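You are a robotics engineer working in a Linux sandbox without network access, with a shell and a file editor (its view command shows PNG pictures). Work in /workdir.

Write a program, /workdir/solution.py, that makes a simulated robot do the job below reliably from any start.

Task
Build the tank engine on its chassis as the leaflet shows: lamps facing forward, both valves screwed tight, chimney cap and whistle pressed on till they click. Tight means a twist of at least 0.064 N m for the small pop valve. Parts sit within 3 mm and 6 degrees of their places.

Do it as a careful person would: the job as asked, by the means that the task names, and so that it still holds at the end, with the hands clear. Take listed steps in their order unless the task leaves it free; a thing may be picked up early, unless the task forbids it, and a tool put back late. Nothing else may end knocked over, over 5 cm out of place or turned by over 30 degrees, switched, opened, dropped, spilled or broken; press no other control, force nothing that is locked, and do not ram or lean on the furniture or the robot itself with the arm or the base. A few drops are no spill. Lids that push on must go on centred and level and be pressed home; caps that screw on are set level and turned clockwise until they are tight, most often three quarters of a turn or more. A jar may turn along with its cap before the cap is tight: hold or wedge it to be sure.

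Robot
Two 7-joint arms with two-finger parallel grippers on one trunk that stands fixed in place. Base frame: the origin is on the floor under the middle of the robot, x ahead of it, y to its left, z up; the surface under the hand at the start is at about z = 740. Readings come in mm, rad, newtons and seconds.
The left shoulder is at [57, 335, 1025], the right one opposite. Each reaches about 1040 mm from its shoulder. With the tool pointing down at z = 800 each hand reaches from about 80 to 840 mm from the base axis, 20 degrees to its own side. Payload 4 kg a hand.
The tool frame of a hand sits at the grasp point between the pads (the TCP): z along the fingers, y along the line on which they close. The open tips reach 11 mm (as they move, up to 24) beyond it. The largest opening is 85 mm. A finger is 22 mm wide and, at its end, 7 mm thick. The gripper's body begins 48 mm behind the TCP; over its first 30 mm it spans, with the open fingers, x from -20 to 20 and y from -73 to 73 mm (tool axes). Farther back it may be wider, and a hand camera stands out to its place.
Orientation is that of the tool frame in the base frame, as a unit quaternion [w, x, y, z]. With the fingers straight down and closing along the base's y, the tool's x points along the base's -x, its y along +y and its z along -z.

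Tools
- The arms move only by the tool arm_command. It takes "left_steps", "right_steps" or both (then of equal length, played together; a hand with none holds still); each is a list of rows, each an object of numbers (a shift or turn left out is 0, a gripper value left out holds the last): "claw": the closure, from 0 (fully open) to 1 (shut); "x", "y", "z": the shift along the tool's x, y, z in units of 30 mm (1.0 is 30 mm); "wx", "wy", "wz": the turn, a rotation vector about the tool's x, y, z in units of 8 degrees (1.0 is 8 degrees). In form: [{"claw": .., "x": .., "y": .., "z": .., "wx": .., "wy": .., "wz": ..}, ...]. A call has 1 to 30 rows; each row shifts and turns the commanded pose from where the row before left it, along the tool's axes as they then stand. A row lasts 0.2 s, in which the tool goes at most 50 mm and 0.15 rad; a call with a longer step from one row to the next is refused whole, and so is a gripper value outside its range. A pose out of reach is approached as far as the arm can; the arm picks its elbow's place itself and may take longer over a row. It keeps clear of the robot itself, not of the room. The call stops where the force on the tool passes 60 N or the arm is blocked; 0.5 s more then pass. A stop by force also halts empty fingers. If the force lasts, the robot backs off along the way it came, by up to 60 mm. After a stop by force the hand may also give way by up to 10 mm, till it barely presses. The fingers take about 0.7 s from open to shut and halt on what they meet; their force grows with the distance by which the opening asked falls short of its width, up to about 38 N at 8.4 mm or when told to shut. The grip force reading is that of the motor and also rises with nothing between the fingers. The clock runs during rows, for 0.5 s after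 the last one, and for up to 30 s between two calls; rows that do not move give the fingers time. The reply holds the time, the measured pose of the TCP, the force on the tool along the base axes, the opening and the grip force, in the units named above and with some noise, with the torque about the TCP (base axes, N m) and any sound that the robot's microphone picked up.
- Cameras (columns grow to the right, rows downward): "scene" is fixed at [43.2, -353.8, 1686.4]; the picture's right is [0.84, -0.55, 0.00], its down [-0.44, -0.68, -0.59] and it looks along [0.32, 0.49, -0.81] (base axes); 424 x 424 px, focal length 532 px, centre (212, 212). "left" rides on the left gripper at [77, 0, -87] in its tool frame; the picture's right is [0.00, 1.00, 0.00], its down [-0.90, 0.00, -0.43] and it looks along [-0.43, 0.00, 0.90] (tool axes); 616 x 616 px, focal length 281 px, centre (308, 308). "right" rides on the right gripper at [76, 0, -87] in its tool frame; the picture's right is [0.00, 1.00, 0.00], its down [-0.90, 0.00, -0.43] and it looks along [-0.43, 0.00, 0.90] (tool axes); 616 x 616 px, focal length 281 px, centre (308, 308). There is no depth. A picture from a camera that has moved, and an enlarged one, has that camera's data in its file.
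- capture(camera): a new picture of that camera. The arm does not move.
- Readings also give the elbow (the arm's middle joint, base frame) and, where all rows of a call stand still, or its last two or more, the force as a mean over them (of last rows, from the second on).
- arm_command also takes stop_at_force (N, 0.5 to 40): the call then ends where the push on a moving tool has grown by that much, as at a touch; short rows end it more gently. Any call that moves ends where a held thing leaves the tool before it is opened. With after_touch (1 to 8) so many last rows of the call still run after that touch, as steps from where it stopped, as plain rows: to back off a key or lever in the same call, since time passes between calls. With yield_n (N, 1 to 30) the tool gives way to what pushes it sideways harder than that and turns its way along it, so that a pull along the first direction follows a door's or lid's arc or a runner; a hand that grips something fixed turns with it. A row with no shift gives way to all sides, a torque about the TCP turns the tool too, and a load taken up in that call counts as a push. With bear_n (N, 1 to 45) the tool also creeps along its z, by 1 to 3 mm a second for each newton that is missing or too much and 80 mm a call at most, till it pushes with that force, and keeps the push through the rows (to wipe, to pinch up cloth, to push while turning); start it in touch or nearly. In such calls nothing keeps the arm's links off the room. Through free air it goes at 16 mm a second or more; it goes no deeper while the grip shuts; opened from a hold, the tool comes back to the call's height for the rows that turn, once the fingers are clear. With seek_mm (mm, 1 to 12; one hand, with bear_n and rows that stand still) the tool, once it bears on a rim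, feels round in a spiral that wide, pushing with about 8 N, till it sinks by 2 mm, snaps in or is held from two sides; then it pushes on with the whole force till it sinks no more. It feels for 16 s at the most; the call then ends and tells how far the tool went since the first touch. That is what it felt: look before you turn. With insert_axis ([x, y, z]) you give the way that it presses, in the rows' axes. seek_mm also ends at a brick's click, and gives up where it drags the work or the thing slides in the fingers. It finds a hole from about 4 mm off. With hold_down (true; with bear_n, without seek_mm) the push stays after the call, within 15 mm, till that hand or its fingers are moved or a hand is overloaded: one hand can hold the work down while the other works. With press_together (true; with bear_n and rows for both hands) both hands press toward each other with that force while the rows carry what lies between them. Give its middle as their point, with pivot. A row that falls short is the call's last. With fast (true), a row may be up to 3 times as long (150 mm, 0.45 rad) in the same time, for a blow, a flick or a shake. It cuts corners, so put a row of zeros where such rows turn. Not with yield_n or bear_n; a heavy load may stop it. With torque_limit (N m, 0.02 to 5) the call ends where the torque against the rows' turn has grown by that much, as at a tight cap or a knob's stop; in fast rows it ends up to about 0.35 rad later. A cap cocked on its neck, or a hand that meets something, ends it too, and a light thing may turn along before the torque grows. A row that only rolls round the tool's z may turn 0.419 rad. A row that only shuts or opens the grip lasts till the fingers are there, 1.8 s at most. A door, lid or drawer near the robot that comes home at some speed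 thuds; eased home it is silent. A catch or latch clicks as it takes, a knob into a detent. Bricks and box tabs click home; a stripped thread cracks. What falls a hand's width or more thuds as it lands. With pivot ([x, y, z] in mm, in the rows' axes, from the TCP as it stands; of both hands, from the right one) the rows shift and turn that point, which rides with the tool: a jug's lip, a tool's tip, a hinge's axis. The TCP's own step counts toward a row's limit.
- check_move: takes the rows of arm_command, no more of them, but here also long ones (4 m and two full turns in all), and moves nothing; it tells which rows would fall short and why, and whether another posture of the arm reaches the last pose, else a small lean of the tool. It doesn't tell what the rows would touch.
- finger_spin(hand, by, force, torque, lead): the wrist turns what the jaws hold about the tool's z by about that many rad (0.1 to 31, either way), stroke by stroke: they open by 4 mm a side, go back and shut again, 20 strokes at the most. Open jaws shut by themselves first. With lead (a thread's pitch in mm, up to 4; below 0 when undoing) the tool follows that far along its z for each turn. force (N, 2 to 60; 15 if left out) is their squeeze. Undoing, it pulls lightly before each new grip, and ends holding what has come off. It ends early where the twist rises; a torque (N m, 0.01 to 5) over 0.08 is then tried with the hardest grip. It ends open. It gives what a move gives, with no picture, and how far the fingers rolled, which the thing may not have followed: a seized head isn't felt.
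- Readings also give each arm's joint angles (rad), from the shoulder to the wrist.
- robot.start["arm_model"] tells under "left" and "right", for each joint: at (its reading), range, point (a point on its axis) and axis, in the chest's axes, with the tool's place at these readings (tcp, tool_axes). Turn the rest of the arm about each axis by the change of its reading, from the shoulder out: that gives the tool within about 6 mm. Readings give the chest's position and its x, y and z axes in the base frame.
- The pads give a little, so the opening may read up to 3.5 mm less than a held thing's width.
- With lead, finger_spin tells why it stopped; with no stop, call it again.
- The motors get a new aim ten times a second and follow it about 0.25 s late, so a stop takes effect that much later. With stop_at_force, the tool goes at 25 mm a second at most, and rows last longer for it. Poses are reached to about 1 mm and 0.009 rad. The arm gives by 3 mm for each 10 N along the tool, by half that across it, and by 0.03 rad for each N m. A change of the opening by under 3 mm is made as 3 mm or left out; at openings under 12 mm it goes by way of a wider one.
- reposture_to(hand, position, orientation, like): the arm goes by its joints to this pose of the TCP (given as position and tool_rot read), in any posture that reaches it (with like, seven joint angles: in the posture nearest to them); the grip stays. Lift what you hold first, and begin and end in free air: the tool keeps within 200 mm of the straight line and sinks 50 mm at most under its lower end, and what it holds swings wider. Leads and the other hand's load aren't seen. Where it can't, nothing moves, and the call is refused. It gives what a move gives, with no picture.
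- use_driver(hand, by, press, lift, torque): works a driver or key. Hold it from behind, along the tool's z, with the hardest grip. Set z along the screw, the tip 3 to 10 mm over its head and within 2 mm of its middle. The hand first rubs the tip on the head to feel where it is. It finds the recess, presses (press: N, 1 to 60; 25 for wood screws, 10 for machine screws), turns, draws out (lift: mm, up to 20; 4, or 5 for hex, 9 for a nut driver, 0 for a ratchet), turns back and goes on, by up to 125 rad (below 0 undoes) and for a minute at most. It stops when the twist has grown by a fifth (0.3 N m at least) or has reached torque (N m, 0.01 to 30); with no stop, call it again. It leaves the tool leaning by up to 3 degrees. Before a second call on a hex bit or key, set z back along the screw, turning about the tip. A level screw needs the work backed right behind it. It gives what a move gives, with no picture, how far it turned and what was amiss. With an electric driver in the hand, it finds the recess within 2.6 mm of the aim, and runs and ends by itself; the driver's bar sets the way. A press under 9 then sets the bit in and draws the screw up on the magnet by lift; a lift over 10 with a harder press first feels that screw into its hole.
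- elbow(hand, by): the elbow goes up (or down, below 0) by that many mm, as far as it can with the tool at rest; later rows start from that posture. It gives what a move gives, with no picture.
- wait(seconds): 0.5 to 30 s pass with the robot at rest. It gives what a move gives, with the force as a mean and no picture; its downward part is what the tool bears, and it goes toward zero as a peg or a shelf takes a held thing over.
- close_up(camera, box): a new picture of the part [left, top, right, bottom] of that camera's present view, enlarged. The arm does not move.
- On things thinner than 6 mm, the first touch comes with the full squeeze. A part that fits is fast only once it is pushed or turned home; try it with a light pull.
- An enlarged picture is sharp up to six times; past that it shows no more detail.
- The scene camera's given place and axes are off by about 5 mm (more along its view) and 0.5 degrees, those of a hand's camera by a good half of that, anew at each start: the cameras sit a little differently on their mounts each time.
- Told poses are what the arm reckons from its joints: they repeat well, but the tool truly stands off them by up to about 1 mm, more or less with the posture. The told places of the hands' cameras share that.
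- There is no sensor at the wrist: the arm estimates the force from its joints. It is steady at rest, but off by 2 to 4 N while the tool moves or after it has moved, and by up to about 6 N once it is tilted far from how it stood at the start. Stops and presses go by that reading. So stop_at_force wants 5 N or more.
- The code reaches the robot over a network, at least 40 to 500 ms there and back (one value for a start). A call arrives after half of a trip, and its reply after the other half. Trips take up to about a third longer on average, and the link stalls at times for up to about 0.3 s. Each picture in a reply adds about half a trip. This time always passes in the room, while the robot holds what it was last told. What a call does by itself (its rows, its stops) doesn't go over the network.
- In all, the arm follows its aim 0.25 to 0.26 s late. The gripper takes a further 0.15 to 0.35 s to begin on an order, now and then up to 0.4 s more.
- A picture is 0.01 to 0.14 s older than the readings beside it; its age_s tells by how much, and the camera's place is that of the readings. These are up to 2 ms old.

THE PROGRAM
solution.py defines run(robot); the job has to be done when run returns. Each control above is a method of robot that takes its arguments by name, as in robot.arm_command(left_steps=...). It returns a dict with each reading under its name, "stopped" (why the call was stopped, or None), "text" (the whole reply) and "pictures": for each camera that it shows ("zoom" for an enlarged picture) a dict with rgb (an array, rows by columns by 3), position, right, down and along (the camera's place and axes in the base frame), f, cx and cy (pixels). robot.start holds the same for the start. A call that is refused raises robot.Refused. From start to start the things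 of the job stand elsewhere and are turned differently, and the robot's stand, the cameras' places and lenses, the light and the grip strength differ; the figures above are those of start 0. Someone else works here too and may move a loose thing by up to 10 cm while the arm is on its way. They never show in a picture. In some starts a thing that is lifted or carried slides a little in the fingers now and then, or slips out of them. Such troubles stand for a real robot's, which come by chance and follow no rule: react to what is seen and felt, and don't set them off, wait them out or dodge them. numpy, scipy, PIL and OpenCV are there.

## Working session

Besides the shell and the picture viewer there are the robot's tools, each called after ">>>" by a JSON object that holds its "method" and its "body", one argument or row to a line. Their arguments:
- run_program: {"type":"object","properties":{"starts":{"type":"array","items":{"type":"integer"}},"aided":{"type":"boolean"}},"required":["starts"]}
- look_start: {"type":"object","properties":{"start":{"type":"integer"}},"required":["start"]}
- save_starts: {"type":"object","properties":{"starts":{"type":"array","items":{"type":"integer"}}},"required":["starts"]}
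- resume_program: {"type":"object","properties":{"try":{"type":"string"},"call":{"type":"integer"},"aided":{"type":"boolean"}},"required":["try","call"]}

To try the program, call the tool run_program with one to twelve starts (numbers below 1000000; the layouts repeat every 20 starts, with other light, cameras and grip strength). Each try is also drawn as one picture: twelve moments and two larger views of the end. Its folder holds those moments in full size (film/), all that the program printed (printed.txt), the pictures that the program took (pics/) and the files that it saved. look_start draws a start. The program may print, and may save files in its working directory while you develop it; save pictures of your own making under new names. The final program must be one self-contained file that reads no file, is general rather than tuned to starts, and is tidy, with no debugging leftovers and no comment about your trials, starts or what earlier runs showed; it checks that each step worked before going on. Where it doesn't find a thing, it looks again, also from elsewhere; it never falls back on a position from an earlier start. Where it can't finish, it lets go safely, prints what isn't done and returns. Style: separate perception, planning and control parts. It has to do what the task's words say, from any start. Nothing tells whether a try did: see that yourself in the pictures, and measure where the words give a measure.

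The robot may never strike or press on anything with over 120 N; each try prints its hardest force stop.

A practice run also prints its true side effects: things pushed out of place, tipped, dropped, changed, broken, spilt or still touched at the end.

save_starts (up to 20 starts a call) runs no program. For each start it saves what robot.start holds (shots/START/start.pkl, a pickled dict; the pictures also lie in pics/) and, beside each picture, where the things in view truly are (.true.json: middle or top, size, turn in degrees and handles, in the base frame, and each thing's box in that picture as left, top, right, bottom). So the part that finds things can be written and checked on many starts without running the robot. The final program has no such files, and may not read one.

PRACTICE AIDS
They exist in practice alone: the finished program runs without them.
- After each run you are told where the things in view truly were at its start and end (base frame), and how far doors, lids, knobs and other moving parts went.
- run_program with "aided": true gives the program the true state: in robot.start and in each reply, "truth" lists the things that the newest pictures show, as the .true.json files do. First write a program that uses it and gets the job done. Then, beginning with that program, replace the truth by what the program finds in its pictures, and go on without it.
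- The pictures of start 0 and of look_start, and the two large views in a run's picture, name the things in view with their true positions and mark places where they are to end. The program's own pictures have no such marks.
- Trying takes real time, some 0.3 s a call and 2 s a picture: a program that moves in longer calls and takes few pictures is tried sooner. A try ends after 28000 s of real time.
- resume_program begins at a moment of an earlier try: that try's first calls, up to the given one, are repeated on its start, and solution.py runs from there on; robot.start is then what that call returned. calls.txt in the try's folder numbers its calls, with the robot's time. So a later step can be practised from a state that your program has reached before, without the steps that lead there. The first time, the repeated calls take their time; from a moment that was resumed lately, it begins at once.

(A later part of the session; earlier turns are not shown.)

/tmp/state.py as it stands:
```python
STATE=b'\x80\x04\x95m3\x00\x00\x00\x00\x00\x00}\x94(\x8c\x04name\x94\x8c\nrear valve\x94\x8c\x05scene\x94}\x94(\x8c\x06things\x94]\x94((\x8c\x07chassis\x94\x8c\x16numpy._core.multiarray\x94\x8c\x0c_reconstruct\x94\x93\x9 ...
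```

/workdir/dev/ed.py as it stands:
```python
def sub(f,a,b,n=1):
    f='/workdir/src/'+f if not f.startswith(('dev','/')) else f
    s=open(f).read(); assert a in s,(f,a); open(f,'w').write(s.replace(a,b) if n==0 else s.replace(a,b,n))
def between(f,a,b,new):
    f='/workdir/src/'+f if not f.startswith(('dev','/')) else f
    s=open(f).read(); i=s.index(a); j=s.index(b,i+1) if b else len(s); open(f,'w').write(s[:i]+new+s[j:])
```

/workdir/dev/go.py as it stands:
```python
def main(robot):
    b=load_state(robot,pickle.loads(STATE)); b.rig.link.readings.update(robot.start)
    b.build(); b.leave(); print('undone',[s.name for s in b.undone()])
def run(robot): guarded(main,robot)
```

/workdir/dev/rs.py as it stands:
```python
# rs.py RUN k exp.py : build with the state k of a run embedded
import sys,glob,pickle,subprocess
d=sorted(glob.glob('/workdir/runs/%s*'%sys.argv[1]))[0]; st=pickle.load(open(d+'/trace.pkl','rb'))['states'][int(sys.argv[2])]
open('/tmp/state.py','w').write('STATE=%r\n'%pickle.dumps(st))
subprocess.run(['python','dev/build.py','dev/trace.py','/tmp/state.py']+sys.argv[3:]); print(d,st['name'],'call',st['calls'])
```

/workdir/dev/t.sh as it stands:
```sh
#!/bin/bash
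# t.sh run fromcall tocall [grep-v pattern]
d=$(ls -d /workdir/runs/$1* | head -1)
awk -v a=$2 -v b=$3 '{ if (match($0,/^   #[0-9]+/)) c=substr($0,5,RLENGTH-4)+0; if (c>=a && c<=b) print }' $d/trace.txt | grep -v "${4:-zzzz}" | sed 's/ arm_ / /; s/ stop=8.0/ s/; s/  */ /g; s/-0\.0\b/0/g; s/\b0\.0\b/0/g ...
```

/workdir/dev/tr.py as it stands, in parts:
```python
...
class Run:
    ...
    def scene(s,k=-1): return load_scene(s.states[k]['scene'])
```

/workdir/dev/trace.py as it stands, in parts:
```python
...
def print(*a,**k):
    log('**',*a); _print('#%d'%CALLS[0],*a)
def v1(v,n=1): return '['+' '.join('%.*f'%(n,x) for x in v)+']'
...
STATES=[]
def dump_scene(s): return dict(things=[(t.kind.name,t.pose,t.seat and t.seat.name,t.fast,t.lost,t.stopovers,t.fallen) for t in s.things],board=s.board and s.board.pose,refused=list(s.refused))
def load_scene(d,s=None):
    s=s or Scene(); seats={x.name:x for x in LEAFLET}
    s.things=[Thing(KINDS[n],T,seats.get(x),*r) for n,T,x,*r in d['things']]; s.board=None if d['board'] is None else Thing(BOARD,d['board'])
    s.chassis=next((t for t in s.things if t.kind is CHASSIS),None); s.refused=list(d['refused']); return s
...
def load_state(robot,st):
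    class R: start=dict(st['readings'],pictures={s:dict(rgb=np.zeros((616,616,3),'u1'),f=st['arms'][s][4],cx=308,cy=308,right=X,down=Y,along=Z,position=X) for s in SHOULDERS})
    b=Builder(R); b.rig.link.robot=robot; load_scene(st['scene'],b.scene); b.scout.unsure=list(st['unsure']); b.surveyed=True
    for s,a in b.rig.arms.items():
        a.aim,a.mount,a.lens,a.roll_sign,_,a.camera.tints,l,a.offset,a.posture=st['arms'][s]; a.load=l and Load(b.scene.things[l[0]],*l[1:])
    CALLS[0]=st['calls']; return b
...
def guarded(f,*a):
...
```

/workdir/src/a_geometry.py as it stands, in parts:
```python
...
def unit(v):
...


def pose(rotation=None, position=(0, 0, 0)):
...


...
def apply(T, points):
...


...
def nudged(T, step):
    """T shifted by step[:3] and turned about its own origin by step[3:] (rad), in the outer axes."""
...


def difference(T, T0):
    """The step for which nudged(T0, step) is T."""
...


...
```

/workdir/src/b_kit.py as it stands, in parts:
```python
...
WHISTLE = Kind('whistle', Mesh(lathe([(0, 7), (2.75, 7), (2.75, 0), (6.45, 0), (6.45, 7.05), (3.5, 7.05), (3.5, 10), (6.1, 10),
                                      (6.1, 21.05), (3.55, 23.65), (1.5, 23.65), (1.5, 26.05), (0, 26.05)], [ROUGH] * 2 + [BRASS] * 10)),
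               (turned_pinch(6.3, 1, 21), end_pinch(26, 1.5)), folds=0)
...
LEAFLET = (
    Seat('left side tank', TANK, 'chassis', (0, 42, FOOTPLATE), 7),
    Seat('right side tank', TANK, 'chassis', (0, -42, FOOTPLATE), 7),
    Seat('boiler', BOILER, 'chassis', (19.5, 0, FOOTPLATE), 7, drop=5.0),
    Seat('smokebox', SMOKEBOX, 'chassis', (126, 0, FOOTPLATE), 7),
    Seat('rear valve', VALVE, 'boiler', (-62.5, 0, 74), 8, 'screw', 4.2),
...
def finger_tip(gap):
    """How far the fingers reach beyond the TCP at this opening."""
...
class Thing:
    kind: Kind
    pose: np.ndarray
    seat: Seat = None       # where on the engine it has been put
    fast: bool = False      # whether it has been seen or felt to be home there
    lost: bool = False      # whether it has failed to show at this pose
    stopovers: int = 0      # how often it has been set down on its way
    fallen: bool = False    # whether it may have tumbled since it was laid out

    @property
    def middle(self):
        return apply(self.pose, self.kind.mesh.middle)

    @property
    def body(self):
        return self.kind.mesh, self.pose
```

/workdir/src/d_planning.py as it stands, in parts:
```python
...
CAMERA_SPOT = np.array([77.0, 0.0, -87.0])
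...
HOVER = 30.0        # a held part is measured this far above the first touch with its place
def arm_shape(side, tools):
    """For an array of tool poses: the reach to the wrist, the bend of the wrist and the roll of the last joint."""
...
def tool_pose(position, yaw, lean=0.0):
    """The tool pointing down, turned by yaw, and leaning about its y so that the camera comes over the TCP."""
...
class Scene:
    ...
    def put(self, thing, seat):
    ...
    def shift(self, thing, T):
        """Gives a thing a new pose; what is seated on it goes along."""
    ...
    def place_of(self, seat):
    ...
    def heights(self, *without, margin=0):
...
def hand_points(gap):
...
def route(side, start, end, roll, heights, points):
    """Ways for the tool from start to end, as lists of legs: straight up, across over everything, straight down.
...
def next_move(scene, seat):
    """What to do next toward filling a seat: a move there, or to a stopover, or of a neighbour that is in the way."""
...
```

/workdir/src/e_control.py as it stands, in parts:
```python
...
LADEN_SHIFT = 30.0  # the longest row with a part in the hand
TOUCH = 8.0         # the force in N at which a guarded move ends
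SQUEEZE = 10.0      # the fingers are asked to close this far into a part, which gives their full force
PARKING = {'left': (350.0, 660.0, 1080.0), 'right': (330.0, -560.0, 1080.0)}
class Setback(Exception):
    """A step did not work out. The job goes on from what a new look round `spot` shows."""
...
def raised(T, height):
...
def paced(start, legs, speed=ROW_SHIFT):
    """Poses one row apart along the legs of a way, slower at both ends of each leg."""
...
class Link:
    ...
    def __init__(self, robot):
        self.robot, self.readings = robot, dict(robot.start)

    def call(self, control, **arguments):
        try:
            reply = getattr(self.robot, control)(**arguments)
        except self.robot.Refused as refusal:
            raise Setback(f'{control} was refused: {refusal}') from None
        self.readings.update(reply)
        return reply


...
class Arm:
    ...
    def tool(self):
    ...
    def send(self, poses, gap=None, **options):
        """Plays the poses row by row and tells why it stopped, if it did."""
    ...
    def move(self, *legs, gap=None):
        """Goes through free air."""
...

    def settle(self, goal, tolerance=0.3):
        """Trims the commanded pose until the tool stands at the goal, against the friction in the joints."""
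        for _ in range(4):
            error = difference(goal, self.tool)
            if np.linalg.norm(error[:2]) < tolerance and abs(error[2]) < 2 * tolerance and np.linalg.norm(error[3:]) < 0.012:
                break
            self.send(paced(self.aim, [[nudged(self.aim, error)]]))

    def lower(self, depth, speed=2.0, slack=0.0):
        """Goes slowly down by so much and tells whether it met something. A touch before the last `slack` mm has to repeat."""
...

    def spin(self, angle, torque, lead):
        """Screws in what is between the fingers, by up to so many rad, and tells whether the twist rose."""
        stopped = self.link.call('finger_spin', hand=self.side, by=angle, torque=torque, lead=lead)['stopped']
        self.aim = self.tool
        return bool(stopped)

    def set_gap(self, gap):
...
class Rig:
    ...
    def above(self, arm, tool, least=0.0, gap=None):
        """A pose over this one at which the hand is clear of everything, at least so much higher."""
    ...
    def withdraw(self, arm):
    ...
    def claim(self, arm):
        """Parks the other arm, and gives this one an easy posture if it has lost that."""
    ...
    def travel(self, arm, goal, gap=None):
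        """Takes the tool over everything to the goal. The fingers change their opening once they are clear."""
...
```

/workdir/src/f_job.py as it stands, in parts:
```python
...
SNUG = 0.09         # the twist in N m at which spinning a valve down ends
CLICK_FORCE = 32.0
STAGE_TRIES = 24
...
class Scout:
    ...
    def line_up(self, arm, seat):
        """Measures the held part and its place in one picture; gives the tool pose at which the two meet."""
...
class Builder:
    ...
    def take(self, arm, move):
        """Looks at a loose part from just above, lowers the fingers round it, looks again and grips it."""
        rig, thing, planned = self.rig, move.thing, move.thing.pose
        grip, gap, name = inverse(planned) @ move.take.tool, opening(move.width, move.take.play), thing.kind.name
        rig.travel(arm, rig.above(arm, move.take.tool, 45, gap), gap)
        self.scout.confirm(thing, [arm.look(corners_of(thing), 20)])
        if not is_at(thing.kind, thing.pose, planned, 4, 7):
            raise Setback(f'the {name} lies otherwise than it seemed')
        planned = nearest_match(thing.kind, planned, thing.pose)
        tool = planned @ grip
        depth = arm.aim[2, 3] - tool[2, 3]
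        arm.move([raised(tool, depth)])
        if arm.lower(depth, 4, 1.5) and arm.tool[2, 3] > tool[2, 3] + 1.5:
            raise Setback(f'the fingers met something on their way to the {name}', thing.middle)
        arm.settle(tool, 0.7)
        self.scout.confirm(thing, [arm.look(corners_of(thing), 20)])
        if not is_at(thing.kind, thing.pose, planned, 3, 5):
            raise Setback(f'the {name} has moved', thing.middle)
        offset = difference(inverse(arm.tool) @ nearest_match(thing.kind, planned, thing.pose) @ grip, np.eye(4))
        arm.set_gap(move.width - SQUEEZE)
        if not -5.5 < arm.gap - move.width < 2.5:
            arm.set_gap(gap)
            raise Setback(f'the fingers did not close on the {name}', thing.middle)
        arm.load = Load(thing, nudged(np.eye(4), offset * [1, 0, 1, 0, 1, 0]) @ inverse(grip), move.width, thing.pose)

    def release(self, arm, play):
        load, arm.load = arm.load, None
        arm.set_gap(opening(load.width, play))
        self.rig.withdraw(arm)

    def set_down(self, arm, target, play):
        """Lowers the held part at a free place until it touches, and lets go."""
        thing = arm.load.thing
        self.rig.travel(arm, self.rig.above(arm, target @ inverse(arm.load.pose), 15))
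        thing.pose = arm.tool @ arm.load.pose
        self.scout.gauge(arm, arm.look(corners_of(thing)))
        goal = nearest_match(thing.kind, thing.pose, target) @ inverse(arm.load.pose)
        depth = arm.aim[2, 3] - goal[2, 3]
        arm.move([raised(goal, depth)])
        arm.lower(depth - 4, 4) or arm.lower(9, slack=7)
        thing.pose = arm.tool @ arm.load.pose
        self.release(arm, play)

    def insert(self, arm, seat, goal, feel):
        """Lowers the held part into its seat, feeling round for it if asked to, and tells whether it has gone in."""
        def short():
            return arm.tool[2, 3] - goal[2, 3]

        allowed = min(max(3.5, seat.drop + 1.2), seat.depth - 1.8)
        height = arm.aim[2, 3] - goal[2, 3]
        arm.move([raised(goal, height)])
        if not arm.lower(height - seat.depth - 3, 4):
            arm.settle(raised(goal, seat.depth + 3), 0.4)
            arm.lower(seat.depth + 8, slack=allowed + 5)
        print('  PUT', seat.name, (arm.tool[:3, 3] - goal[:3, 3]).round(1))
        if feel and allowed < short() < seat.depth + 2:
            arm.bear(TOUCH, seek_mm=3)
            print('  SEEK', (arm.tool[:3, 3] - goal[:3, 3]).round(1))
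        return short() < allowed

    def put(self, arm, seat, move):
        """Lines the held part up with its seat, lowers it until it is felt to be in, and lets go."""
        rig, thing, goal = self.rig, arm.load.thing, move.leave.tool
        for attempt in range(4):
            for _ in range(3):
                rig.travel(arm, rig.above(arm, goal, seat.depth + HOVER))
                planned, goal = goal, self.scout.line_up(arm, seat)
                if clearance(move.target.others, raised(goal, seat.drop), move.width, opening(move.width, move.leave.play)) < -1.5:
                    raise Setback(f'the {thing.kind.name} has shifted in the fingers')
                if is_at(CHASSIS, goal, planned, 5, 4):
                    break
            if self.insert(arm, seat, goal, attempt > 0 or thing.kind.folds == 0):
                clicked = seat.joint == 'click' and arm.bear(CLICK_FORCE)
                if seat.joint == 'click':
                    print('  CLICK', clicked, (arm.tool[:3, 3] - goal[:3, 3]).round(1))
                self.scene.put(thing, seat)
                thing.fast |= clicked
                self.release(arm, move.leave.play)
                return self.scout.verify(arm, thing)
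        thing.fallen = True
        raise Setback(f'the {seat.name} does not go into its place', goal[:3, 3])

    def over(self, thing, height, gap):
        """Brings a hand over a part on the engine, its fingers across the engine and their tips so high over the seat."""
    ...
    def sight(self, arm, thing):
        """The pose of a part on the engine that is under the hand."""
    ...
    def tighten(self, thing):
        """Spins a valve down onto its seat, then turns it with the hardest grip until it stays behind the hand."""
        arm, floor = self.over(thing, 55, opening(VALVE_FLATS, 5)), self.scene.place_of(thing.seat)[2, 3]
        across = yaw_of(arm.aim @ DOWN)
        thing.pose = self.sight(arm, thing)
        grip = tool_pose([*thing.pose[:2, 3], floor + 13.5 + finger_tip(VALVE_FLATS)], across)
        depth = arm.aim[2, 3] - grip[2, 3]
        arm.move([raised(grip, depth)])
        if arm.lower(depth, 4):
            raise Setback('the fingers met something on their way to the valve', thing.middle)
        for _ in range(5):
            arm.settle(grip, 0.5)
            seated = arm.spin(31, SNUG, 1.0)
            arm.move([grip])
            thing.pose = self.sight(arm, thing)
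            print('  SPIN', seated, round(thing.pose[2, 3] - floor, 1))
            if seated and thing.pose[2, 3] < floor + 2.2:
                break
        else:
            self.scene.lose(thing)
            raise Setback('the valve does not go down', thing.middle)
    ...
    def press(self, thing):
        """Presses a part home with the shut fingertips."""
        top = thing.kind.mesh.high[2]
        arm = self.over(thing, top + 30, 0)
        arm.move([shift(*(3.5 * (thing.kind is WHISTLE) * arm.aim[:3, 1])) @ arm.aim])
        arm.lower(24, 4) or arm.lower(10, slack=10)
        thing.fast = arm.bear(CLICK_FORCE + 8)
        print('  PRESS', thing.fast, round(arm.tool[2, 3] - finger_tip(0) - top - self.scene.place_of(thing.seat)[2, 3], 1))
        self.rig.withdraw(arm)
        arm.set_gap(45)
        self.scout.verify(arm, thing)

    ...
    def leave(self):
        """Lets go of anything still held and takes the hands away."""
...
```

```bash
cd /workdir && dev/t.sh 018 215 256 "check" | cut -c1-150; echo ...; dev/t.sh 018 512 566 "check" | cut -c1-170
```

```text
 #215 l n1 t387 [486.8 -57.5 820.5] F [2 -1 1] q g 24.4 0.1 
 #216 l n12 s t390 [486.5 -56.8 775.7] F [1 -2 1] q g 24.4 0.1 
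 #217 l n1 t391 [487.2 -57.3 778.7] F [2 -0 0] q g 24.4 0 
 read valve [505.6 -64.2 756.0] yaw 158 tilt 90 s0.88 g0.60 m1.18 
 fit[1] confirm valve [1] at [505.6 -64.2 755.9] d [0 0 -0.1] [0 0 0] sup 0.82 n636 
 #219 l n1 t394 [487.5 -57.2 778.1] F [1 -2 1] q g 16.1 35.6 
 #221 l n24 t400 [380.9 300.4 956.8] F [-2 -2 -1] q[-1.3 1.2 -0.8 2.1 -0.7 1.1 -0.5] g 16.1 36.1 
 fit[2] fitted valve [2] at [386.1 277.5 937.8] d [0.3 -0.7 0.7] [0.2 0.1 0.1] sup 0.47 n349 
 fit[3] fitted valve [2] at [386.2 276.8 938.2] d [0.4 -1.4 1.1] [-0.1 0 0.1] sup 0.50 n347 
 fit[4] fitted valve [2] at [386.6 275.2 938.8] d [-0.2 1.4 -0.6] [10.8 2.4 0.1] sup 0.43 n357 
 fit[5] fitted valve [2] at [386.0 277.9 937.7] d [1.3 -5.2 1.9] [-12.4 -2.7 0] sup 0.47 n351 
 fit[6] fitted valve [2] at [385.9 278.5 937.2] d [0.1 0.2 6.1] [0.7 0.1 0.1] sup 0.44 n355 
 fit[7] fitted valve [2] at [386.4 276.0 937.0] d [-0.3 2.2 3.5] [2.0 0.5 0.1] sup 0.29 n354 
 fit[8] fitted valve [2] at [385.5 280.0 936.6] d [0.8 -3.1 6.8] [-10.2 -2.4 0] sup 0.35 n366 
 fit[9] seen_place boiler [2] at [382.0 215.9 821.5] d [-0.3 -0.6 0] [0 0 -0.3] sup 0.56 n401 
 #224 l n2 t404 [380.5 301.4 951.9] F [-2 -0 -1] q g 16.1 35.8 
 fit[10] fitted valve [3] at [385.7 277.9 933.8] d [0 -0.5 0.7] [-0.5 -0.1 0] sup 0.50 n363 
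 fit[11] fitted valve [3] at [385.8 277.5 934.0] d [0.1 -0.8 0.9] [-0.7 -0.2 0] sup 0.50 n363 
 fit[12] fitted valve [3] at [386.0 276.4 934.5] d [-0.7 2.3 -1.3] [11.4 2.5 -0.2] sup 0.50 n360 
 fit[13] fitted valve [3] at [385.5 278.6 933.5] d [0.9 -4.4 1.9] [-12.9 -2.9 0] sup 0.48 n362 
 fit[14] fitted valve [3] at [385.4 279.1 933.0] d [-0.3 0.8 5.9] [0.2 0.1 0] sup 0.47 n368 
 fit[15] fitted valve [3] at [386.1 275.9 933.1] d [-0.5 1.8 3.3] [2.5 0.6 -0.1] sup 0.29 n369 
 fit[16] fitted valve [3] at [384.6 283.1 931.5] d [0 0.1 5.9] [-3.0 -0.5 0.1] sup 0.31 n380 
 fit[17] seen_place boiler [3] at [382.4 216.8 821.6] d [0.2 0.4 0] [0 0 0.1] sup 0.74 n230 
 #226 l n1 t406 [379.7 303.1 952.0] F [-1 -3 -2] q g 16.1 35.8 
 #227 l n7 s t408 [380.4 302.6 924.9] F [-1 -2 -1] q g 16.1 36.0 
 #228 l n1 t409 [378.8 302.5 925.0] F [-1 -2 -0] q g 16.1 36.1 
 #229 l n1 t410 [379.3 303.3 925.1] F [-2 -2 -1] q g 16.1 36.2 
 #230 l n1 t411 [379.5 303.0 924.3] F [-2 -1 1] q g 16.1 36.2 
 #231 l n9 s t413 [379.9 302.3 922.3] F [-1 -0 1] q g 16.1 35.4 row 5: TOUCH 
 #232 l n8 s t415 [379.8 303.2 923.2] F [-3 -1 2] q g 16.1 36.0 row 4: TOUCH 
** PUT rear valve [0.3 0.4 9.4]
 #233 l n10 bear=8.0 seek=3 t423 [379.2 307.4 921.0] F [-1 -1 -1] q g 5.3 0.1 row 10: the held thing left the tool {'the left tool went since the firs
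** rear valve: the valve slipped out of the fingers
 #235 l n3 t425 [378.9 307.1 955.1] F [-2 -1 -1] q g 5.3 0 
 #236 l n27 t431 [403.1 445.8 965.4] F [-0 -1 1] q[-1.4 1.0 -1.6 1.7 0.6 1.4 1.4] g 85.1 0.1 
 #239 l n7 t435 [294.3 419.1 964.8] F [1 -1 1] q[-2.0 0.7 -1.8 2.2 0.4 1.0 1.0] g 85.1 0.1 
 #242 l n9 t438 [349.9 661.3 1079.2] F [1 -2 0] q[-1.5 0.5 -1.2 1.4 0.5 1.6 0.4] g 85.1 0.1 
 #244 r n17 t443 [416.6 128.4 964.0] F [-0 -3 -0] q[0.8 0.6 0.1 1.4 -0.5 1.0 1.3] g 84.9 0.2 
 fit[19] seen_place chassis [5, 6] at [382.7 236.3 748.7] d [-0.1 0.5 0.2] [0 -0.1 0.1] sup 0.54 n427 
 fit[20] measure boiler [5, 6] at [381.9 217.0 821.9] d [-0.1 0 0.2] [0.2 -0.2 -0.2] sup 0.62 n601 
 pres astray boiler 1.01
 fit[21] seen_place chassis [4, 5, 6] at [382.8 236.3 748.7] d [-0.1 0.5 0.2] [0 -0.1 0] sup 0.57 n648 
 fit[22] measure side tank [4, 5, 6] at [424.6 234.9 822.1] d [-0.1 -0.1 0.3] [-0.5 -0.2 -0.6] sup 0.77 n788 
 pres astray side tank 1.25
 fit[23] seen_place chassis [4, 5, 6] at [382.8 236.3 748.8] d [0 0.5 0.3] [0 -0.2 0] sup 0.57 n647 
 fit[24] measure side tank [4, 5, 6] at [341.1 237.1 822.1] d [0.4 -0.9 0.4] [-0.3 -0.1 0.1] sup 0.60 n817 
 pres astray side tank 1.06
 fit[25] doubt lamp [4, 6] at [277.7 147.1 747.5] d [0 0.1 -1.3] [-0.2 -1.7 0.7] sup 0.30 n342 
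 pres doubt lamp 0.74
 read valve [503.9 236.4 754.8] yaw -11 tilt 90 s0.52 g0.91 m0.98 
find[0] views 4-6 of 1 NOT [] leads [] 7s
== [1] rear valve call 245
 plan valve left cost 61 w 16.2 take[4 p4.0 yaw 169 lean 0] leave[45 p4.0 yaw 118 lean 90] tip [4.5 0 19.6] to [385 279 916] 5.6s
 #247 r n17 t465 [329.3 -558.0 1080.0] F [0 -0 -1] q[0.1 0.1 0.9 1.7 -0.1 1.4 1.4] g 84.9 0.1 
 #251 l n15 t470 [522.7 232.1 819.7] F [1 -2 1] q[-0.3 0.8 -0.8 1.7 0.8 0.9 -0.7] g 24.8 0.1 
 read valve [504.1 235.8 755.9] yaw -11 tilt 90 s0.85 g0.95 m1.32 
 fit[28] confirm valve [7] at [504.0 235.8 755.8] d [-0.1 0 -0.1] [0 0 0] sup 0.78 n650 
 #253 l n1 t473 [523.7 231.8 820.1] F [0 -1 1] q g 24.8 0 
 #254 l n11 s t475 [524.3 231.5 818.7] F [-0 -1 1] q g 24.8 0 row 3: TOUCH 
 #255 l n11 s t476 [524.1 231.4 818.6] F [-0 -2 1] q g 24.8 0.1 row 3: TOUCH 
** rear valve: the fingers met something on their way to the valve
...
 #512 r n3 t1209 [377.8 110.9 979.5] F [2 -1 -2] q g 28.3 0 
 fit[157] seen_place smokebox [58] at [378.9 110.1 821.7] d [0.6 0.1 -0.1] [0 0 0.1] sup 0.65 n134 
 fit[158] measure chimney [58] at [378.8 110.4 897.9] d [-0.2 0.1 0.2] [-0.1 0 0] sup 0.77 n331 
 pres astray chimney 1.27
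== [12] chimney cap call 513
 plan chimney cap right cost 5 w 25.0 take[1 p4.0 yaw -180 lean 0] leave[1 p4.0 yaw -107 lean 0] tip [2.3 1.3 4.0] to [378 110 934] 0.5s
 #517 r n13 t1216 [582.7 -107.0 812.7] F [-1 -1 1] q[0.5 0.8 0.1 1.4 -0.1 1.0 -0.3] g 32.4 0 
 read chimney cap [579.8 -108.6 739.2] yaw -30 tilt 0 s0.89 g0.95 m1.36 
 fit[159] confirm chimney cap [59] at [579.9 -108.6 739.4] d [0.1 0 0.2] [0 0.1 0] sup 0.87 n357 
 #519 r n1 t1218 [582.5 -106.7 812.9] F [-0 -1 1] q g 32.4 0.1 
 #520 r n12 s t1222 [582.3 -106.7 767.5] F [1 -1 1] q g 32.4 0.1 
 read chimney cap [579.7 -108.5 739.3] yaw -30 tilt 0 s0.89 g0.77 m1.28 
 fit[160] confirm chimney cap [60] at [579.9 -108.5 739.5] d [0.2 0 0.2] [0 0.1 0] sup 0.87 n331 
 #522 r n1 t1225 [582.3 -106.7 767.6] F [1 -1 1] q g 21.2 22.4 
 #524 r n17 t1230 [377.7 115.3 990.8] F [3 -2 -2] q[0.8 0.6 -0.2 1.2 0.1 1.4 0.2] g 21.2 23.0 
 fit[161] fitted chimney cap [61] at [377.8 110.5 962.7] d [0.5 0 -0.1] [-0.2 0 0] sup 0.81 n386 
 fit[162] seen_place chimney [61] at [378.5 110.5 897.8] d [0.1 0.3 0] [0 0 0] sup 0.70 n418 
 #526 r n1 t1231 [378.0 115.1 990.8] F [3 -2 -2] q g 21.2 22.3 
 #527 r n7 s t1234 [378.7 115.0 964.3] F [-1 -2 0] q g 21.2 22.7 
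 #528 r n8 s t1236 [378.4 115.2 956.7] F [2 -2 2] q g 21.2 22.1 row 8: TOUCH 
** PUT chimney cap [-0.1 0. 0.8]
 #529 r n10 bear=32.0 t1240 [379.7 117.6 922.3] F [0 -3 22] q g 20.7 21.6 {'heard': 'snap'}
** CLICK False [ 1.2 2.4 -33.6]
 #530 r n1 t1242 [379.6 117.5 922.4] F [1 -3 3] q g 32.9 0 
 #531 r n3 t1243 [379.0 115.9 954.5] F [0 -2 -0] q g 32.9 0 
** chimney cap: the right arm did not arrive (it fell short)
 #533 r n2 t1245 [378.9 116.1 979.5] F [2 -1 -1] q g 32.9 0.1 
 #534 r n8 t1248 [240.8 29.0 964.9] F [2 -2 -0] q[1.4 0.1 0.1 2.1 0.4 0.7 -1.0] g 85.1 0 
 #537 r n7 t1252 [329.9 -38.4 965.6] F [-2 -2 -1] q[0.4 0.1 -0.3 2.1 -0.3 0.6 0.8] g 85.1 0 
 #540 r n14 t1256 [328.3 -557.9 1080.0] F [1 -0 1] q[-0.3 0.1 0.5 1.7 0 1.4 0.8] g 85.1 0.1 
 #542 l n12 t1260 [372.4 274.5 965.1] F [0 -0 1] q[-1.2 0.6 -1.5 2.0 0.2 1.0 1.2] g 85.1 0.2 
 fit[164] seen_place chassis [62, 64] at [383.1 236.3 748.3] d [0.2 0.5 -0.2] [0.1 0 0] sup 0.46 n381 
 fit[165] measure boiler [62, 64] at [382.5 217.3 822.1] d [0.1 0.5 0.8] [-0.2 0.3 0.2] sup 0.65 n624 
 pres astray boiler 1.05
 fit[166] seen_place chassis [62, 63, 64] at [382.9 236.3 748.4] d [0 0.6 -0.1] [0.1 0 0] sup 0.45 n575 
 fit[167] measure smokebox [62, 63, 64] at [379.7 110.9 821.3] d [1.4 0.4 -0.2] [0.1 -1.0 0.2] sup 0.49 n734 
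 pres astray smokebox 0.97
 fit[168] seen_place chassis [64] at [383.0 236.4 748.2] d [0.1 0.6 -0.3] [0.2 -0.1 0] sup 0.57 n124 
 fit[169] measure side tank [64] at [424.7 235.6 821.1] d [-0.3 0.8 -0.1] [1.0 0.2 0] sup 0.80 n205 
 pres astray side tank 1.30
 fit[170] seen_place chassis [64] at [383.0 236.4 748.2] d [0.1 0.6 -0.3] [0.2 0 0] sup 0.57 n124 
 fit[171] measure side tank [64] at [341.6 237.7 820.0] d [0.5 -0.1 -1.3] [0 -1.1 0] sup 0.90 n200 
 pres astray side tank 1.39
 fit[173] seen_place boiler [64] at [382.5 217.2 821.6] d [0.3 0.7 0] [0 0 0.2] sup 0.44 n227 
 fit[174] measure dome cover [64] at [382.0 191.9 896.6] d [0.3 0.5 1.0] [-1.1 -0.1 0] sup 0.79 n216 
 pres astray dome cover 1.12
 fit[175] seen_place smokebox [62, 63, 64] at [378.9 110.6 821.7] d [0.6 0.6 -0.1] [0 0 0.2] sup 0.40 n740 
 fit[176] measure chimney [62, 63, 64] at [378.4 110.6 897.7] d [-0.5 -0.2 0] [-1.0 0.2 0] sup 0.54 n875 
 pres astray chimney 0.98
 fit[178] seen_place chimney [62, 63] at [378.5 110.8 898.0] d [0.1 0.6 0.2] [0 0 0] sup 0.44 n654 
 fit[179] measure chimney cap [62, 63] at [378.2 110.6 928.5] d [-0.2 -0.3 -1.4] [0.5 0.5 0] sup 0.79 n829 
 pres astray chimney cap 1.18
 fit[182] seen_place boiler [64] at [382.5 217.2 821.6] d [0.3 0.7 0] [0 0 0.2] sup 0.44 n226 
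 fit[183] measure valve [64] at [382.8 239.3 900.8] d [-0.5 -0.5 5.3] [0.5 0.5 0.4] sup 0.65 n191 
 fit[184] measure valve [64] at [382.6 239.0 898.8] d [-0.7 -0.8 3.2] [-0.1 0.9 -4.4] sup 0.41 n205 
 pres astray valve 1.12
 #545 l n17 t1271 [286.0 171.6 996.2] F [2 -2 0] q[-1.6 0 -2.6 2.1 0.4 1.1 -1.8] g 85.1 0 
 #548 l n16 t1276 [351.2 659.9 1079.6] F [2 -1 -1] q[-1.5 0.5 -1.2 1.4 0.5 1.6 -2.2] g 85.1 0 
 #550 r n18 t1281 [429.5 135.4 994.9] F [1 -1 0] q[0.5 0.7 -0.3 1.2 -0.2 1.2 1.3] g 85.1 0.1 
 #553 r n18 t1286 [329.7 -557.9 1079.5] F [2 -0 -1] q[-0.4 0.1 0.3 1.6 0 1.4 1.3] g 85.1 0 
 #555 l n29 t1294 [332.9 343.4 994.6] F [1 -2 0] q[-1.3 1.2 -2.3 2.1 0.8 1.5 0] g 85.1 0 
 fit[185] seen_place boiler [65, 66, 67] at [382.4 216.7 821.8] d [0.2 0.2 0.2] [0 0 0.1] sup 0.52 n656 
 fit[186] measure valve [65, 66, 67] at [383.3 239.0 896.0] d [0.1 -0.4 0.3] [0 -0.4 0.4] sup 0.73 n1234 
 fit[187] measure valve [65, 66, 67] at [383.2 239.2 896.0] d [0 -0.1 0.3] [0.5 -0.1 -3.9] sup 0.54 n1166 
 pres astray valve 1.08
 fit[189] seen_place side tank [64] at [424.7 235.3 821.5] d [-0.2 0.8 0] [0 0 -0.2] sup 0.75 n208 
 fit[190] measure filler lid [64] at [422.8 191.6 862.4] d [-0.1 0.2 0.8] [0.5 1.3 0] sup 0.79 n122 
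 pres astray filler lid 1.17
 fit[191] seen_place side tank [62, 64] at [341.4 238.1 822.1] d [0.4 0.6 0.6] [0 0 0.4] sup 0.58 n597 
 fit[192] measure filler lid [62, 64] at [340.2 192.7 862.2] d [0.1 -1.5 0] [-2.7 1.6 0] sup 0.69 n265 
 pres astray filler lid 1.02
find[3] views 62-64 of 0 NOT [] leads [] 2s
== [13] chimney cap call 556
 #558 l n16 t1305 [349.3 660.2 1080.3] F [2 -1 -1] q[-1.6 0.8 -1.7 1.4 0.8 1.8 -0.7] g 85.1 0 
 #559 repo l n0 posi=[349.3, 660.2, 1080.3] orie=[-0.001, 0.923, 0.384, 0] like=[-0.513, 0.332, -0.813, 1.611, 0.248, 1.304, -0.688] t1309 [349.2 660.6 1080.1] F [2 -1 0]
 #561 l n19 t1315 [377.3 109.0 995.1] F [1 -1 -0] q[-0.2 0.4 -1.1 1.7 0.4 1.2 0.6] g 0 30.2 
 #562 l n7 s t1317 [377.3 109.8 970.8] F [1 -0 0] q g 0 30.3 
 #563 l n6 s t1319 [377.8 109.3 964.3] F [1 -0 8] q g 0 28.0 
 #564 l n10 bear=40.0 t1322 [378.2 108.5 964.1] F [-4 5 41] q g 0 28.0 
** PRESS False -0.2
 #565 l n3 t1323 [378.4 109.9 991.0] F [0 -1 -1] q g 0 30.4 
** chimney cap: the left arm did not arrive (it fell short)
```

```bash
cd /workdir; grep -n "^==\|plan valve\|cpu" runs/018_start0/trace.txt | head -16 | cut -c1-150; grep -h "seek=" runs/018_start0/trace.txt | cut -c1-20,75-400; grep "doubt cab" runs/018_start0/trace.txt; dev/t.sh 018 374 381 "check" | cut -c1-130; ls -l --time-style=full-iso runs/018_start0/pics | sed -n '2p;$p'
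```

```text
1:== [0] rear valve  call 207
2:  plan valve left cost 49 w 16.2 take[8 p4.0 yaw 158 lean 0] leave[25 p4.0 yaw -77 lean 90] tip [2.6 -1.5 19.6] to [385 279 916] 8.4s
59:== [1] rear valve  call 245
60:  plan valve left cost 61 w 16.2 take[4 p4.0 yaw 169 lean 0] leave[45 p4.0 yaw 118 lean 90] tip [4.5 -0.0 19.6] to [385 279 916] 5.6s
84:== [2] rear valve  call 267
85:  plan valve left cost 73 w 16.2 take[26 p4.0 yaw -11 lean 30] leave[27 p4.0 yaw -92 lean 60] tip [-0.0 0.0 14.0] to [385 279 916] 7.5s
119:== [3] rear valve  call 292
155:== [4] front valve  call 318
156:  plan valve left cost 61 w 33.0 take[30 p2.5 yaw 168 lean 0] leave[1 p4.0 yaw 135 lean 0] tip [7.5 6.0 16.5] to [278 -122 756] 8.3s
178:== [5] front valve  call 339
179:  plan valve left cost 26 w 33.0 take[2 p4.0 yaw 87 lean 0] leave[1 p4.0 yaw 135 lean 0] tip [3.5 0.0 16.5] to [278 -122 756] 3.6s
195:== [6] front valve  call 356
196:  plan valve right cost 38 w 16.2 take[7 p4.0 yaw -135 lean 45] leave[9 p4.0 yaw -62 lean 45] tip [-3.0 -0.0 12.7] to [383 239 916] 0.7s
258:== [7] front valve  call 394
295:== [8] left filler lid  call 422
324:== [9] right filler lid  call 441
   #233 arm_ l n10 b g 5.3 0.1 row 10: the held thing left the tool {'the left tool went since the first touch': '[-0.2, 3.9, -2.4]'}
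   #382 arm_ r n10 b14.0 26.0 row 10: it sank and bears again, or is held from two sides {'the right tool went since the first touch': '[0.1, -0.6, -0.1]'}
   #391 arm_ r n10 b14.0 26.0  {'the right tool went since the first touch': '[-1.1, -0.6, -1.7]'}
   #467 arm_ l n10 b 17.9 34.3  {'the left tool went since the first touch': '[-1.2, -0.7, -3.7]'}
  fit[37] doubt cab [8, 9] at [523.8 377.8 748.0] d [1.7 0.6 0.1] [0.2 -2.0 0.4] sup 0.10 n1018 
  pres doubt cab 0.37
 #374 r n1 t828 [391.3 221.5 961.4] F [-0 1 -1] q g 14.0 25.9 
 #375 r n7 s t831 [389.9 221.8 934.8] F [0 -1 2] q g 14.0 25.9 
 #376 r n1 t832 [391.6 222.1 934.8] F [-1 -1 0] q g 14.0 26.1 
 #377 r n1 t833 [391.5 222.1 934.9] F [-1 -1 0] q g 14.0 26.5 
 #378 r n1 t834 [390.9 221.2 935.0] F [1 -2 1] q g 14.0 26.0 
 #379 r n1 t835 [390.3 222.2 935.0] F [1 -0 -0] q g 14.0 26.3 
 #380 r n9 s t837 [391.5 221.8 930.7] F [0 -0 2] q g 14.0 26.3 row 6: TOUCH 
 #381 r n7 s t839 [391.4 221.8 930.8] F [1 -2 2] q g 14.0 25.9 row 4: TOUCH 
** PUT front valve [ 0.4 -0.1 7. ]
-rw-r--r-- 1 agent agent    200 1970-01-01 00:00:00.000000000 +0000 242_zoom.json
-rw-r--r-- 1 agent agent 498520 1970-01-01 00:00:00.000000000 +0000 708_zoom.png
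```

```bash
cd /workdir && cat > /tmp/e.py <<'E'
exec(open('/workdir/dev/ed.py').read())
C='e_control.py'; J='f_job.py'; P='d_planning.py'
between(C,"    def settle(self","    def spin(",'''    def lower(self, depth, speed=2.0, slack=0.0, trim=np.zeros(6)):
        """Goes slowly down by so much, first making a small step aside, and tells whether it met something.

        Friction in the joints can pass for a touch. So one before the last `slack` mm has to repeat at a higher force.
        """
        way, before = [nudged(raised(self.aim, -drop), trim) for drop in (min(depth / 2, 2), depth)], np.inf
        for force in (TOUCH, FIRM_TOUCH, FIRM_TOUCH, FIRM_TOUCH):
            if not self.send(paced(self.aim, [way if force == TOUCH else way[1:]], speed), stop_at_force=force):
                return False
            height = self.tool[2, 3]
            if before - height < 1.2 or height - way[1][2, 3] < slack:
                break
            before = height
        return True

    def sink(self, goal, onward=0.0, slack=0.0):
        """Goes down to a pose in stages and tells whether it met something on the way, or so many mm further on.

        Each stage makes up for how far the friction in the joints has left the one before aside.
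        """
        height, trim = self.aim[2, 3] - goal[2, 3], np.zeros(6)
        self.move([raised(goal, height)])
        for level in [level for level in (14, 6) if level < height - 3] + [0]:
            if self.lower(height - level, 4, trim=trim):
                return True
            height, trim = level, difference(raised(goal, level), self.tool) * 0.8
        return onward > 0 and self.lower(onward, slack=slack, trim=trim)

    def bear(self, force, **options):
        """Presses straight down with a force and eases off again. Gives the height to which the tool got."""
        self.send([self.aim] * 10, bear_n=force, insert_axis=(-Z @ self.aim[:3, :3]).tolist(), **options)
        height = self.tool[2, 3]
        self.send(paced(self.aim, [[raised(self.aim, GIVE * force)]], 4))
        self.aim = self.tool
        return height

''')
sub(C,"TOUCH = 8.0         # the force in N at which a guarded move ends\n","TOUCH, FIRM_TOUCH = 8.0, 14.0       # the forces in N at which guarded moves end\nGIVE = 0.38         # how far the arm gives under a push, in mm per N\n")
sub(C,"        self.robot, self.readings = robot, dict(robot.start)\n","        self.robot, self.readings, self.clicks = robot, dict(robot.start), 0\n")
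sub(C,"        self.readings.update(reply)\n","        self.readings.update(reply)\n        self.clicks += any(word in str(reply.get('heard')) for word in ('click', 'snap'))\n")
sub(J,'''        tool = planned @ grip
        depth = arm.aim[2, 3] - tool[2, 3]
        arm.move([raised(tool, depth)])
        if arm.lower(depth, 4, 1.5) and arm.tool[2, 3] > tool[2, 3] + 1.5:
            raise Setback(f'the fingers met something on their way to the {name}', thing.middle)
        arm.settle(tool, 0.7)
''','''        if arm.sink(planned @ grip) and arm.tool[2, 3] > (planned @ grip)[2, 3] + 1.5:
            raise Setback(f'the fingers met something on their way to the {name}', thing.middle)
''')
sub(J,'''        depth = arm.aim[2, 3] - goal[2, 3]
        arm.move([raised(goal, depth)])
        arm.lower(depth - 4, 4) or arm.lower(9, slack=7)
''','''        arm.sink(raised(goal, 4), 9, 7)
''')
between(J,"        height = arm.aim[2, 3] - goal[2, 3]\n        arm.move([raised(goal, height)])","        print('  PUT'","        arm.sink(raised(goal, seat.depth + 3), seat.depth + 8, allowed + 5)\n")
sub(J,'''        depth = arm.aim[2, 3] - grip[2, 3]
        arm.move([raised(grip, depth)])
        if arm.lower(depth, 4):
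''','''        if arm.sink(grip):
''')
sub(J,"            arm.settle(grip, 0.5)\n","")
sub(J,'''                clicked = seat.joint == 'click' and arm.bear(CLICK_FORCE)
                if seat.joint == 'click':
                    print('  CLICK', clicked, (arm.tool[:3, 3] - goal[:3, 3]).round(1))
                self.scene.put(thing, seat)
                thing.fast |= clicked
''','''                self.scene.put(thing, seat)
''')
between(J,"        top = thing.kind.mesh.high[2]\n","        self.rig.withdraw(arm)\n        arm.set_gap(45)",'''        top, link = thing.kind.mesh.high[2], self.rig.link
        arm = self.over(thing, top + 45, 45)
        thing.pose = self.sight(arm, thing)
        arm.set_gap(0)
        home = self.scene.place_of(thing.seat)[2, 3] + top + finger_tip(0)
        goal = pose(arm.aim[:3, :3], [*thing.pose[:2, 3], home]) @ shift(y=3.5 * (thing.kind is WHISTLE))
        clicks = link.clicks
        arm.sink(raised(goal, 7), 12, 9)
        short = arm.bear(CLICK_FORCE) - home
        thing.presses += abs(short) < 2.5
        thing.fast = abs(short) < 2.5 and (link.clicks > clicks or thing.presses > 1)
        print('  PRESS', thing.fast, link.clicks - clicks, round(short, 1))
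''')
sub(J,"CLICK_FORCE = 32.0","CLICK_FORCE = 40.0")
sub('b_kit.py',"    fallen: bool","    presses: int = 0        # how often it has been pressed down to its seat\n    fallen: bool")
sub('dev/trace.py',"t.stopovers,t.fallen)","t.stopovers,t.presses,t.fallen)")
open('dev/exp5.py','w').write('''def main(robot):
    b=load_state(robot,pickle.loads(STATE)); b.rig.link.readings.update(robot.start)
    seat=LEAFLET[5]; move=next_move(b.scene,seat); arm=b.rig.arms[move.side]; b.rig.claim(arm); b.take(arm,move); goal=move.leave.tool
    def look():
        nonlocal goal
        b.rig.travel(arm,b.rig.above(arm,goal,seat.depth+HOVER)); goal=b.scout.line_up(arm,seat); return goal
    look(); look(); print('goal',v1(goal[:3,3]),'view',v1(unit(apply(goal,[0,0,24])-apply(goal,CAMERA_SPOT)),2))
    for dx in (0,-.9,.9):
        for dy in (0,-.9,.9,-1.8):
            arm.move([raised(goal,25)]); arm.sink(shift(dx,dy,11)@goal,16,0)
            print(dx,dy,v1(arm.tool[:3,3]-goal[:3,3]))
        g=goal; look(); print('regoal',v1(goal[:3,3]-g[:3,3]))
    for dx,dy,f,mm in ((1.2,0,14,2),(-1.2,0,14,2),(0,1.2,14,2),(0,-2,14,2),(2,1.5,14,3),(-2,-1,14,3)):
        arm.move([raised(goal,25)]); arm.sink(shift(dx,dy,11)@goal,16,9); a=v1(arm.tool[:3,3]-goal[:3,3])
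        h=arm.bear(f,seek_mm=mm); print('seek',a,v1(arm.tool[:2,3]-goal[:2,3]),'%.1f'%(h-goal[2,3]),end=' ')
        g=goal; look(); print('regoal',v1(goal[:3,3]-g[:3,3]))
def run(robot): guarded(main,robot)
''')
E
python /tmp/e.py && sed -i 's/s.things=\[Thing(KINDS\[n\],T,seats.get(x),\*r)/s.things=[Thing(KINDS[n],T,seats.get(x),*(r[:3]+[0]+r[3:] if len(r)==4 else r))/' dev/trace.py dev/tr.py && python dev/rs.py 018 6 dev/exp5.py && python -c "import solution"
```

```text
/workdir/runs/018_start0 front valve call 356
```

>>> {"method": "resume_program", "body": {
  "try": "018_start0",
  "call": 356
}}

```text
start 0: the program ran to its end; ended at 803 s after 2 calls; force stops 0; side effects: none; picture: runs/019_start0/film.png
truly, at the start (base frame, mm): engine chassis middle [382.0, 237.0, 789.0], turned -92.0 degrees; side tank middle [318.0, 500.0, 772.0], turned -90.0 degrees; filler lid middle [281.0, 507.0, 755.0], turned 27.0 degrees; small sandbox middle [451.0, -75.0, 759.0], turned -178.0 degrees; engine headlamp middle [283.0, -10.0, 758.0], turned -73.0 degrees; side tank middle [378.0, 500.0, 772.0], turned -90.0 degrees; filler lid middle [261.0, 438.0, 755.0], turned -39.0 degrees; small sandbox middle [427.0, -2.0, 759.0], turned 169.0 degrees; engine headlamp middle [277.0, 148.0, 758.0], turned -118.0 degrees; smokebox middle [269.0, 65.0, 792.0], turned 84.0 degrees; engine boiler middle [505.0, 206.0, 795.0], turned -90.0 degrees; chimney middle [320.0, -12.0, 767.0], turned -54.0 degrees; brass dome cover middle [540.0, -31.0, 763.0], turned 34.0 degrees; coal bunker middle [520.0, 525.0, 774.0], turned 0.0 degrees; coal load middle [442.0, 512.0, 758.0], turned 0.0 degrees; engine cab middle [521.0, 378.0, 793.0], turned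 0.0 degrees
truly, at the end (base frame, mm): engine chassis middle [382.0, 237.0, 789.0], turned -92.0 degrees; side tank middle [340.0, 238.0, 845.0], turned -92.0 degrees; filler lid middle [281.0, 507.0, 755.0], turned 27.0 degrees; engine headlamp middle [283.0, -10.0, 758.0], turned -73.0 degrees; side tank middle [424.0, 236.0, 845.0], turned -92.0 degrees; filler lid middle [261.0, 438.0, 755.0], turned -39.0 degrees; small sandbox middle [427.0, -2.0, 759.0], turned 169.0 degrees; engine headlamp middle [277.0, 148.0, 758.0], turned -118.0 degrees; smokebox middle [378.0, 112.0, 865.0], turned -92.0 degrees; engine boiler middle [381.0, 218.0, 868.0], turned -92.0 degrees; chimney middle [320.0, -12.0, 767.0], turned -54.0 degrees; brass dome cover middle [540.0, -31.0, 763.0], turned 34.0 degrees; coal bunker middle [520.0, 525.0, 774.0], turned 0.0 degrees; coal load middle [442.0, 512.0, 758.0], turned 0.0 degrees; engine cab middle [512.0, 342.0, 793.0], turned -5.0 degrees; small pop valve middle [384.0, 280.0, 911.0], turned -62.0 degrees
#358 Traceback (most recent call last):
  File "solution.py", line 2209, in guarded
    try: f(*a)
         ~^^^^
  File "solution.py", line 2220, in main
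    seat=LEAFLET[5]; move=next_move(b.scene,seat); arm=b.rig.arms[move.side]; b.rig.claim(arm); b.take(arm,move); goal=move.leave.tool
                                                                              ~~~~~~~~~~~^^^^^
  File "solution.py", line 1671, in claim
    self.park(other)
    ~~~~~~~~~^^^^^^^
  File "solution.py", line 1679, in park
    self.travel(arm, poses[np.argmin(abs(arm_shape(arm.side, poses)[2] - np.clip(arm.roll, -120, 120)))])
    ~~~~~~~~~~~^^^^^^^^^^^^^^^^^^^^^^^^^^^^^^^^^^^^^^^^^^^^^^^^^^^^^^^^^^^^^^^^^^^^^^^^^^^^^^^^^^^^^^^^^^
  File "solution.py", line 1690, in travel
    raise OutOfReach(f'the {arm.side} arm cannot get there')
<run_path>.OutOfReach: the left arm cannot get there
```

```bash
cd /workdir && cat runs/019_start0/trace.txt | head -4 | cut -c1-420; dev/t.sh 018 353 362 | cut -c1-250; sed -n '355,358p' runs/018_start0/calls.txt
```

```text
  plan valve right cost 38 w 16.2 take[7 p4.0 yaw -135 lean 45] leave[9 p4.0 yaw -62 lean 45] tip [-3.0 -0.0 12.7] to [383 239 916] 2.7s
   #357 check ['row 21, 22 (row 21: joint 4, 6 at its end (1 is at the shoulder); short by 36.0 mm and 0.244 rad; no clear posture reaches the last pose from here; it does with the tool turned by [-0.052, -0.524, -0.052] rad about the base axes)']
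   #358 check ['row 10, 11, 12, 13, 14, 15, 16, 17, 18, 19, 20, 21 (row 10: joint 6, 7 at its end (1 is at the shoulder); short by 26.0 mm and 0.017 rad; no clear posture reaches the last pose from here; it does with the tool turned by [-0.052, -0.524, -0.052] rad about the b']
** Traceback (most recent call last):
 #353 l n3 s t793 [276.9 -123.4 780.6] F [2 -1 -1] q g 29.9 22.7 
 #354 l n5 s t795 [277.4 -124.2 776.6] F [2 -0 2] q g 29.9 22.4 row 5: TOUCH 
 #355 l n1 t797 [277.3 -124.2 776.6] F [2 -0 2] q g 41.2 0.1 
 #356 l n3 t798 [277.8 -123.4 822.0] F [-0 -2 2] q g 41.2 0 
== [6] front valve call 356
 plan valve right cost 38 w 16.2 take[7 p4.0 yaw -135 lean 45] leave[9 p4.0 yaw -62 lean 45] tip [-3.0 0 12.7] to [383 239 916] 0.7s
 #358 l n20 t804 [349.0 659.4 1081.4] F [0 -1 1] q[-0.8 0.3 0.1 1.4 0 1.5 -0.7] g 41.2 0.1 
 #362 r n13 t809 [286.5 -110.6 821.2] F [0 0 3] q[0.9 0.9 0.3 1.5 -0.1 1.5 0.2] g 23.9 0.1 
 read valve [266.7 -134.8 756.0] yaw 45 tilt 90 s0.90 g0.85 m1.32 
 fit[80] confirm valve [30] at [266.6 -134.8 756.0] d [0 0 0] [0 0 0] sup 0.88 n293 
355 796.7 s arm_command
356 798.2 s arm_command
357 799.3 s check_move
358 804.4 s arm_command
```

```bash
cd /workdir && cat > /tmp/a.py <<'E'
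exec(open('/workdir/dev/tr.py').read())
r=Run('018'); st=r.states[6]; print(st['readings']['left_position'],st['readings']['left_joint angles'],st['arms']['left'][0].round(2))
r2=Run('019') if 0 else None
E
python /tmp/a.py; head -c 600 runs/019_start0/calls.txt | head -3; tail -n 4 runs/019_start0/calls.txt; sed -n '205,210p' runs/018_start0/calls.txt; sed -n '205,210p' runs/019_start0/calls.txt; ls runs/019_start0 runs/019_start0/film
```

```text
[277.8, -123.4, 822.0] [0.744, 0.806, -0.628, 1.604, 0.557, 0.913, -0.78] [[   0.7    -0.71   -0.    277.6 ]
 [  -0.71   -0.7    -0.01 -123.8 ]
 [   0.      0.01   -1.    821.8 ]
 [   0.      0.      0.      1.  ]]
1 0.3 s check_move
2 4.4 s arm_command
3 4.8 s check_move
355 797.1 s arm_command
356 798.6 s arm_command
357 802.7 s check_move
358 803.1 s check_move
205 361.6 s arm_command
206 363.2 s arm_command
207 363.6 s close_up
208 372.6 s check_move
209 376.9 s arm_command
210 377.4 s check_move
205 361.6 s arm_command
206 363.2 s arm_command
207 363.6 s close_up
208 372.6 s check_move
209 376.9 s arm_command
210 377.4 s check_move
runs/019_start0:
calls.txt
film
film.png
printed.txt
solution.py
trace.pkl
trace.txt

runs/019_start0/film:
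00_363s.png
01_384s.png
02_406s.png
03_461s.png
04_486s.png
05_517s.png
06_546s.png
07_575s.png
08_644s.png
09_744s.png
10_784s.png
11_803s.png
```

View /workdir/runs/019_start0/film/11_803s.png

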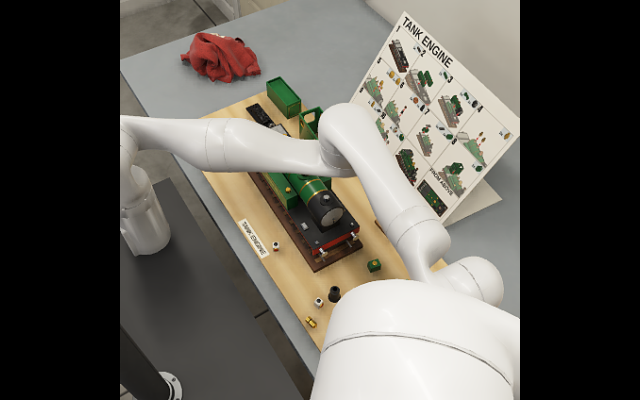

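```bash
cd /workdir && cat > /tmp/a.py <<'E'
exec(open('/workdir/dev/tr.py').read())
r=Run('018'); st=r.states[6]; sc=r.scene(6); aim=st['arms']['left'][0]; roll=st['arms']['left'][3]*np.degrees(st['readings']['left_joint angles'][-1])
poses=np.array([tool_pose(PARKING['left'],yaw) for yaw in range(0,360,15)]); goal=poses[np.argmin(abs(arm_shape('left',poses)[2]-np.clip(roll,-120,120)))]
print(roll,goal)
for up,ac,dn in route('left',aim,goal,roll,sc.heights(margin=8),hand_points(41)):
    print(np.array([T[:3,3] for T in up+ac[1::4]+dn]).round())
E
python /tmp/a.py
```

```text
-44.69070802020421 [[   0.    1.    0.  350.]
 [   1.   -0.    0.  660.]
 [   0.    0.   -1. 1080.]
 [   0.    0.    0.    1.]]
[[ 278. -124.  822.]
 [ 281.  -85.  835.]
 [ 288.   -6.  861.]
 [ 296.   72.  886.]
 [ 303.  151.  912.]
 [ 310.  229.  938.]
 [ 317.  307.  964.]
 [ 325.  386.  990.]
 [ 332.  464. 1015.]
 [ 339.  542. 1041.]
 [ 346.  621. 1067.]
 [ 350.  660. 1080.]]
[[ 278. -124.  822.]
 [ 281.  -85.  835.]
 [ 288.   -6.  861.]
 [ 296.   72.  889.]
 [ 303.  151.  912.]
 [ 310.  229.  938.]
 [ 317.  307.  964.]
 [ 325.  386.  990.]
 [ 332.  464. 1015.]
 [ 339.  542. 1041.]
 [ 346.  621. 1067.]
 [ 350.  660. 1080.]]
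```

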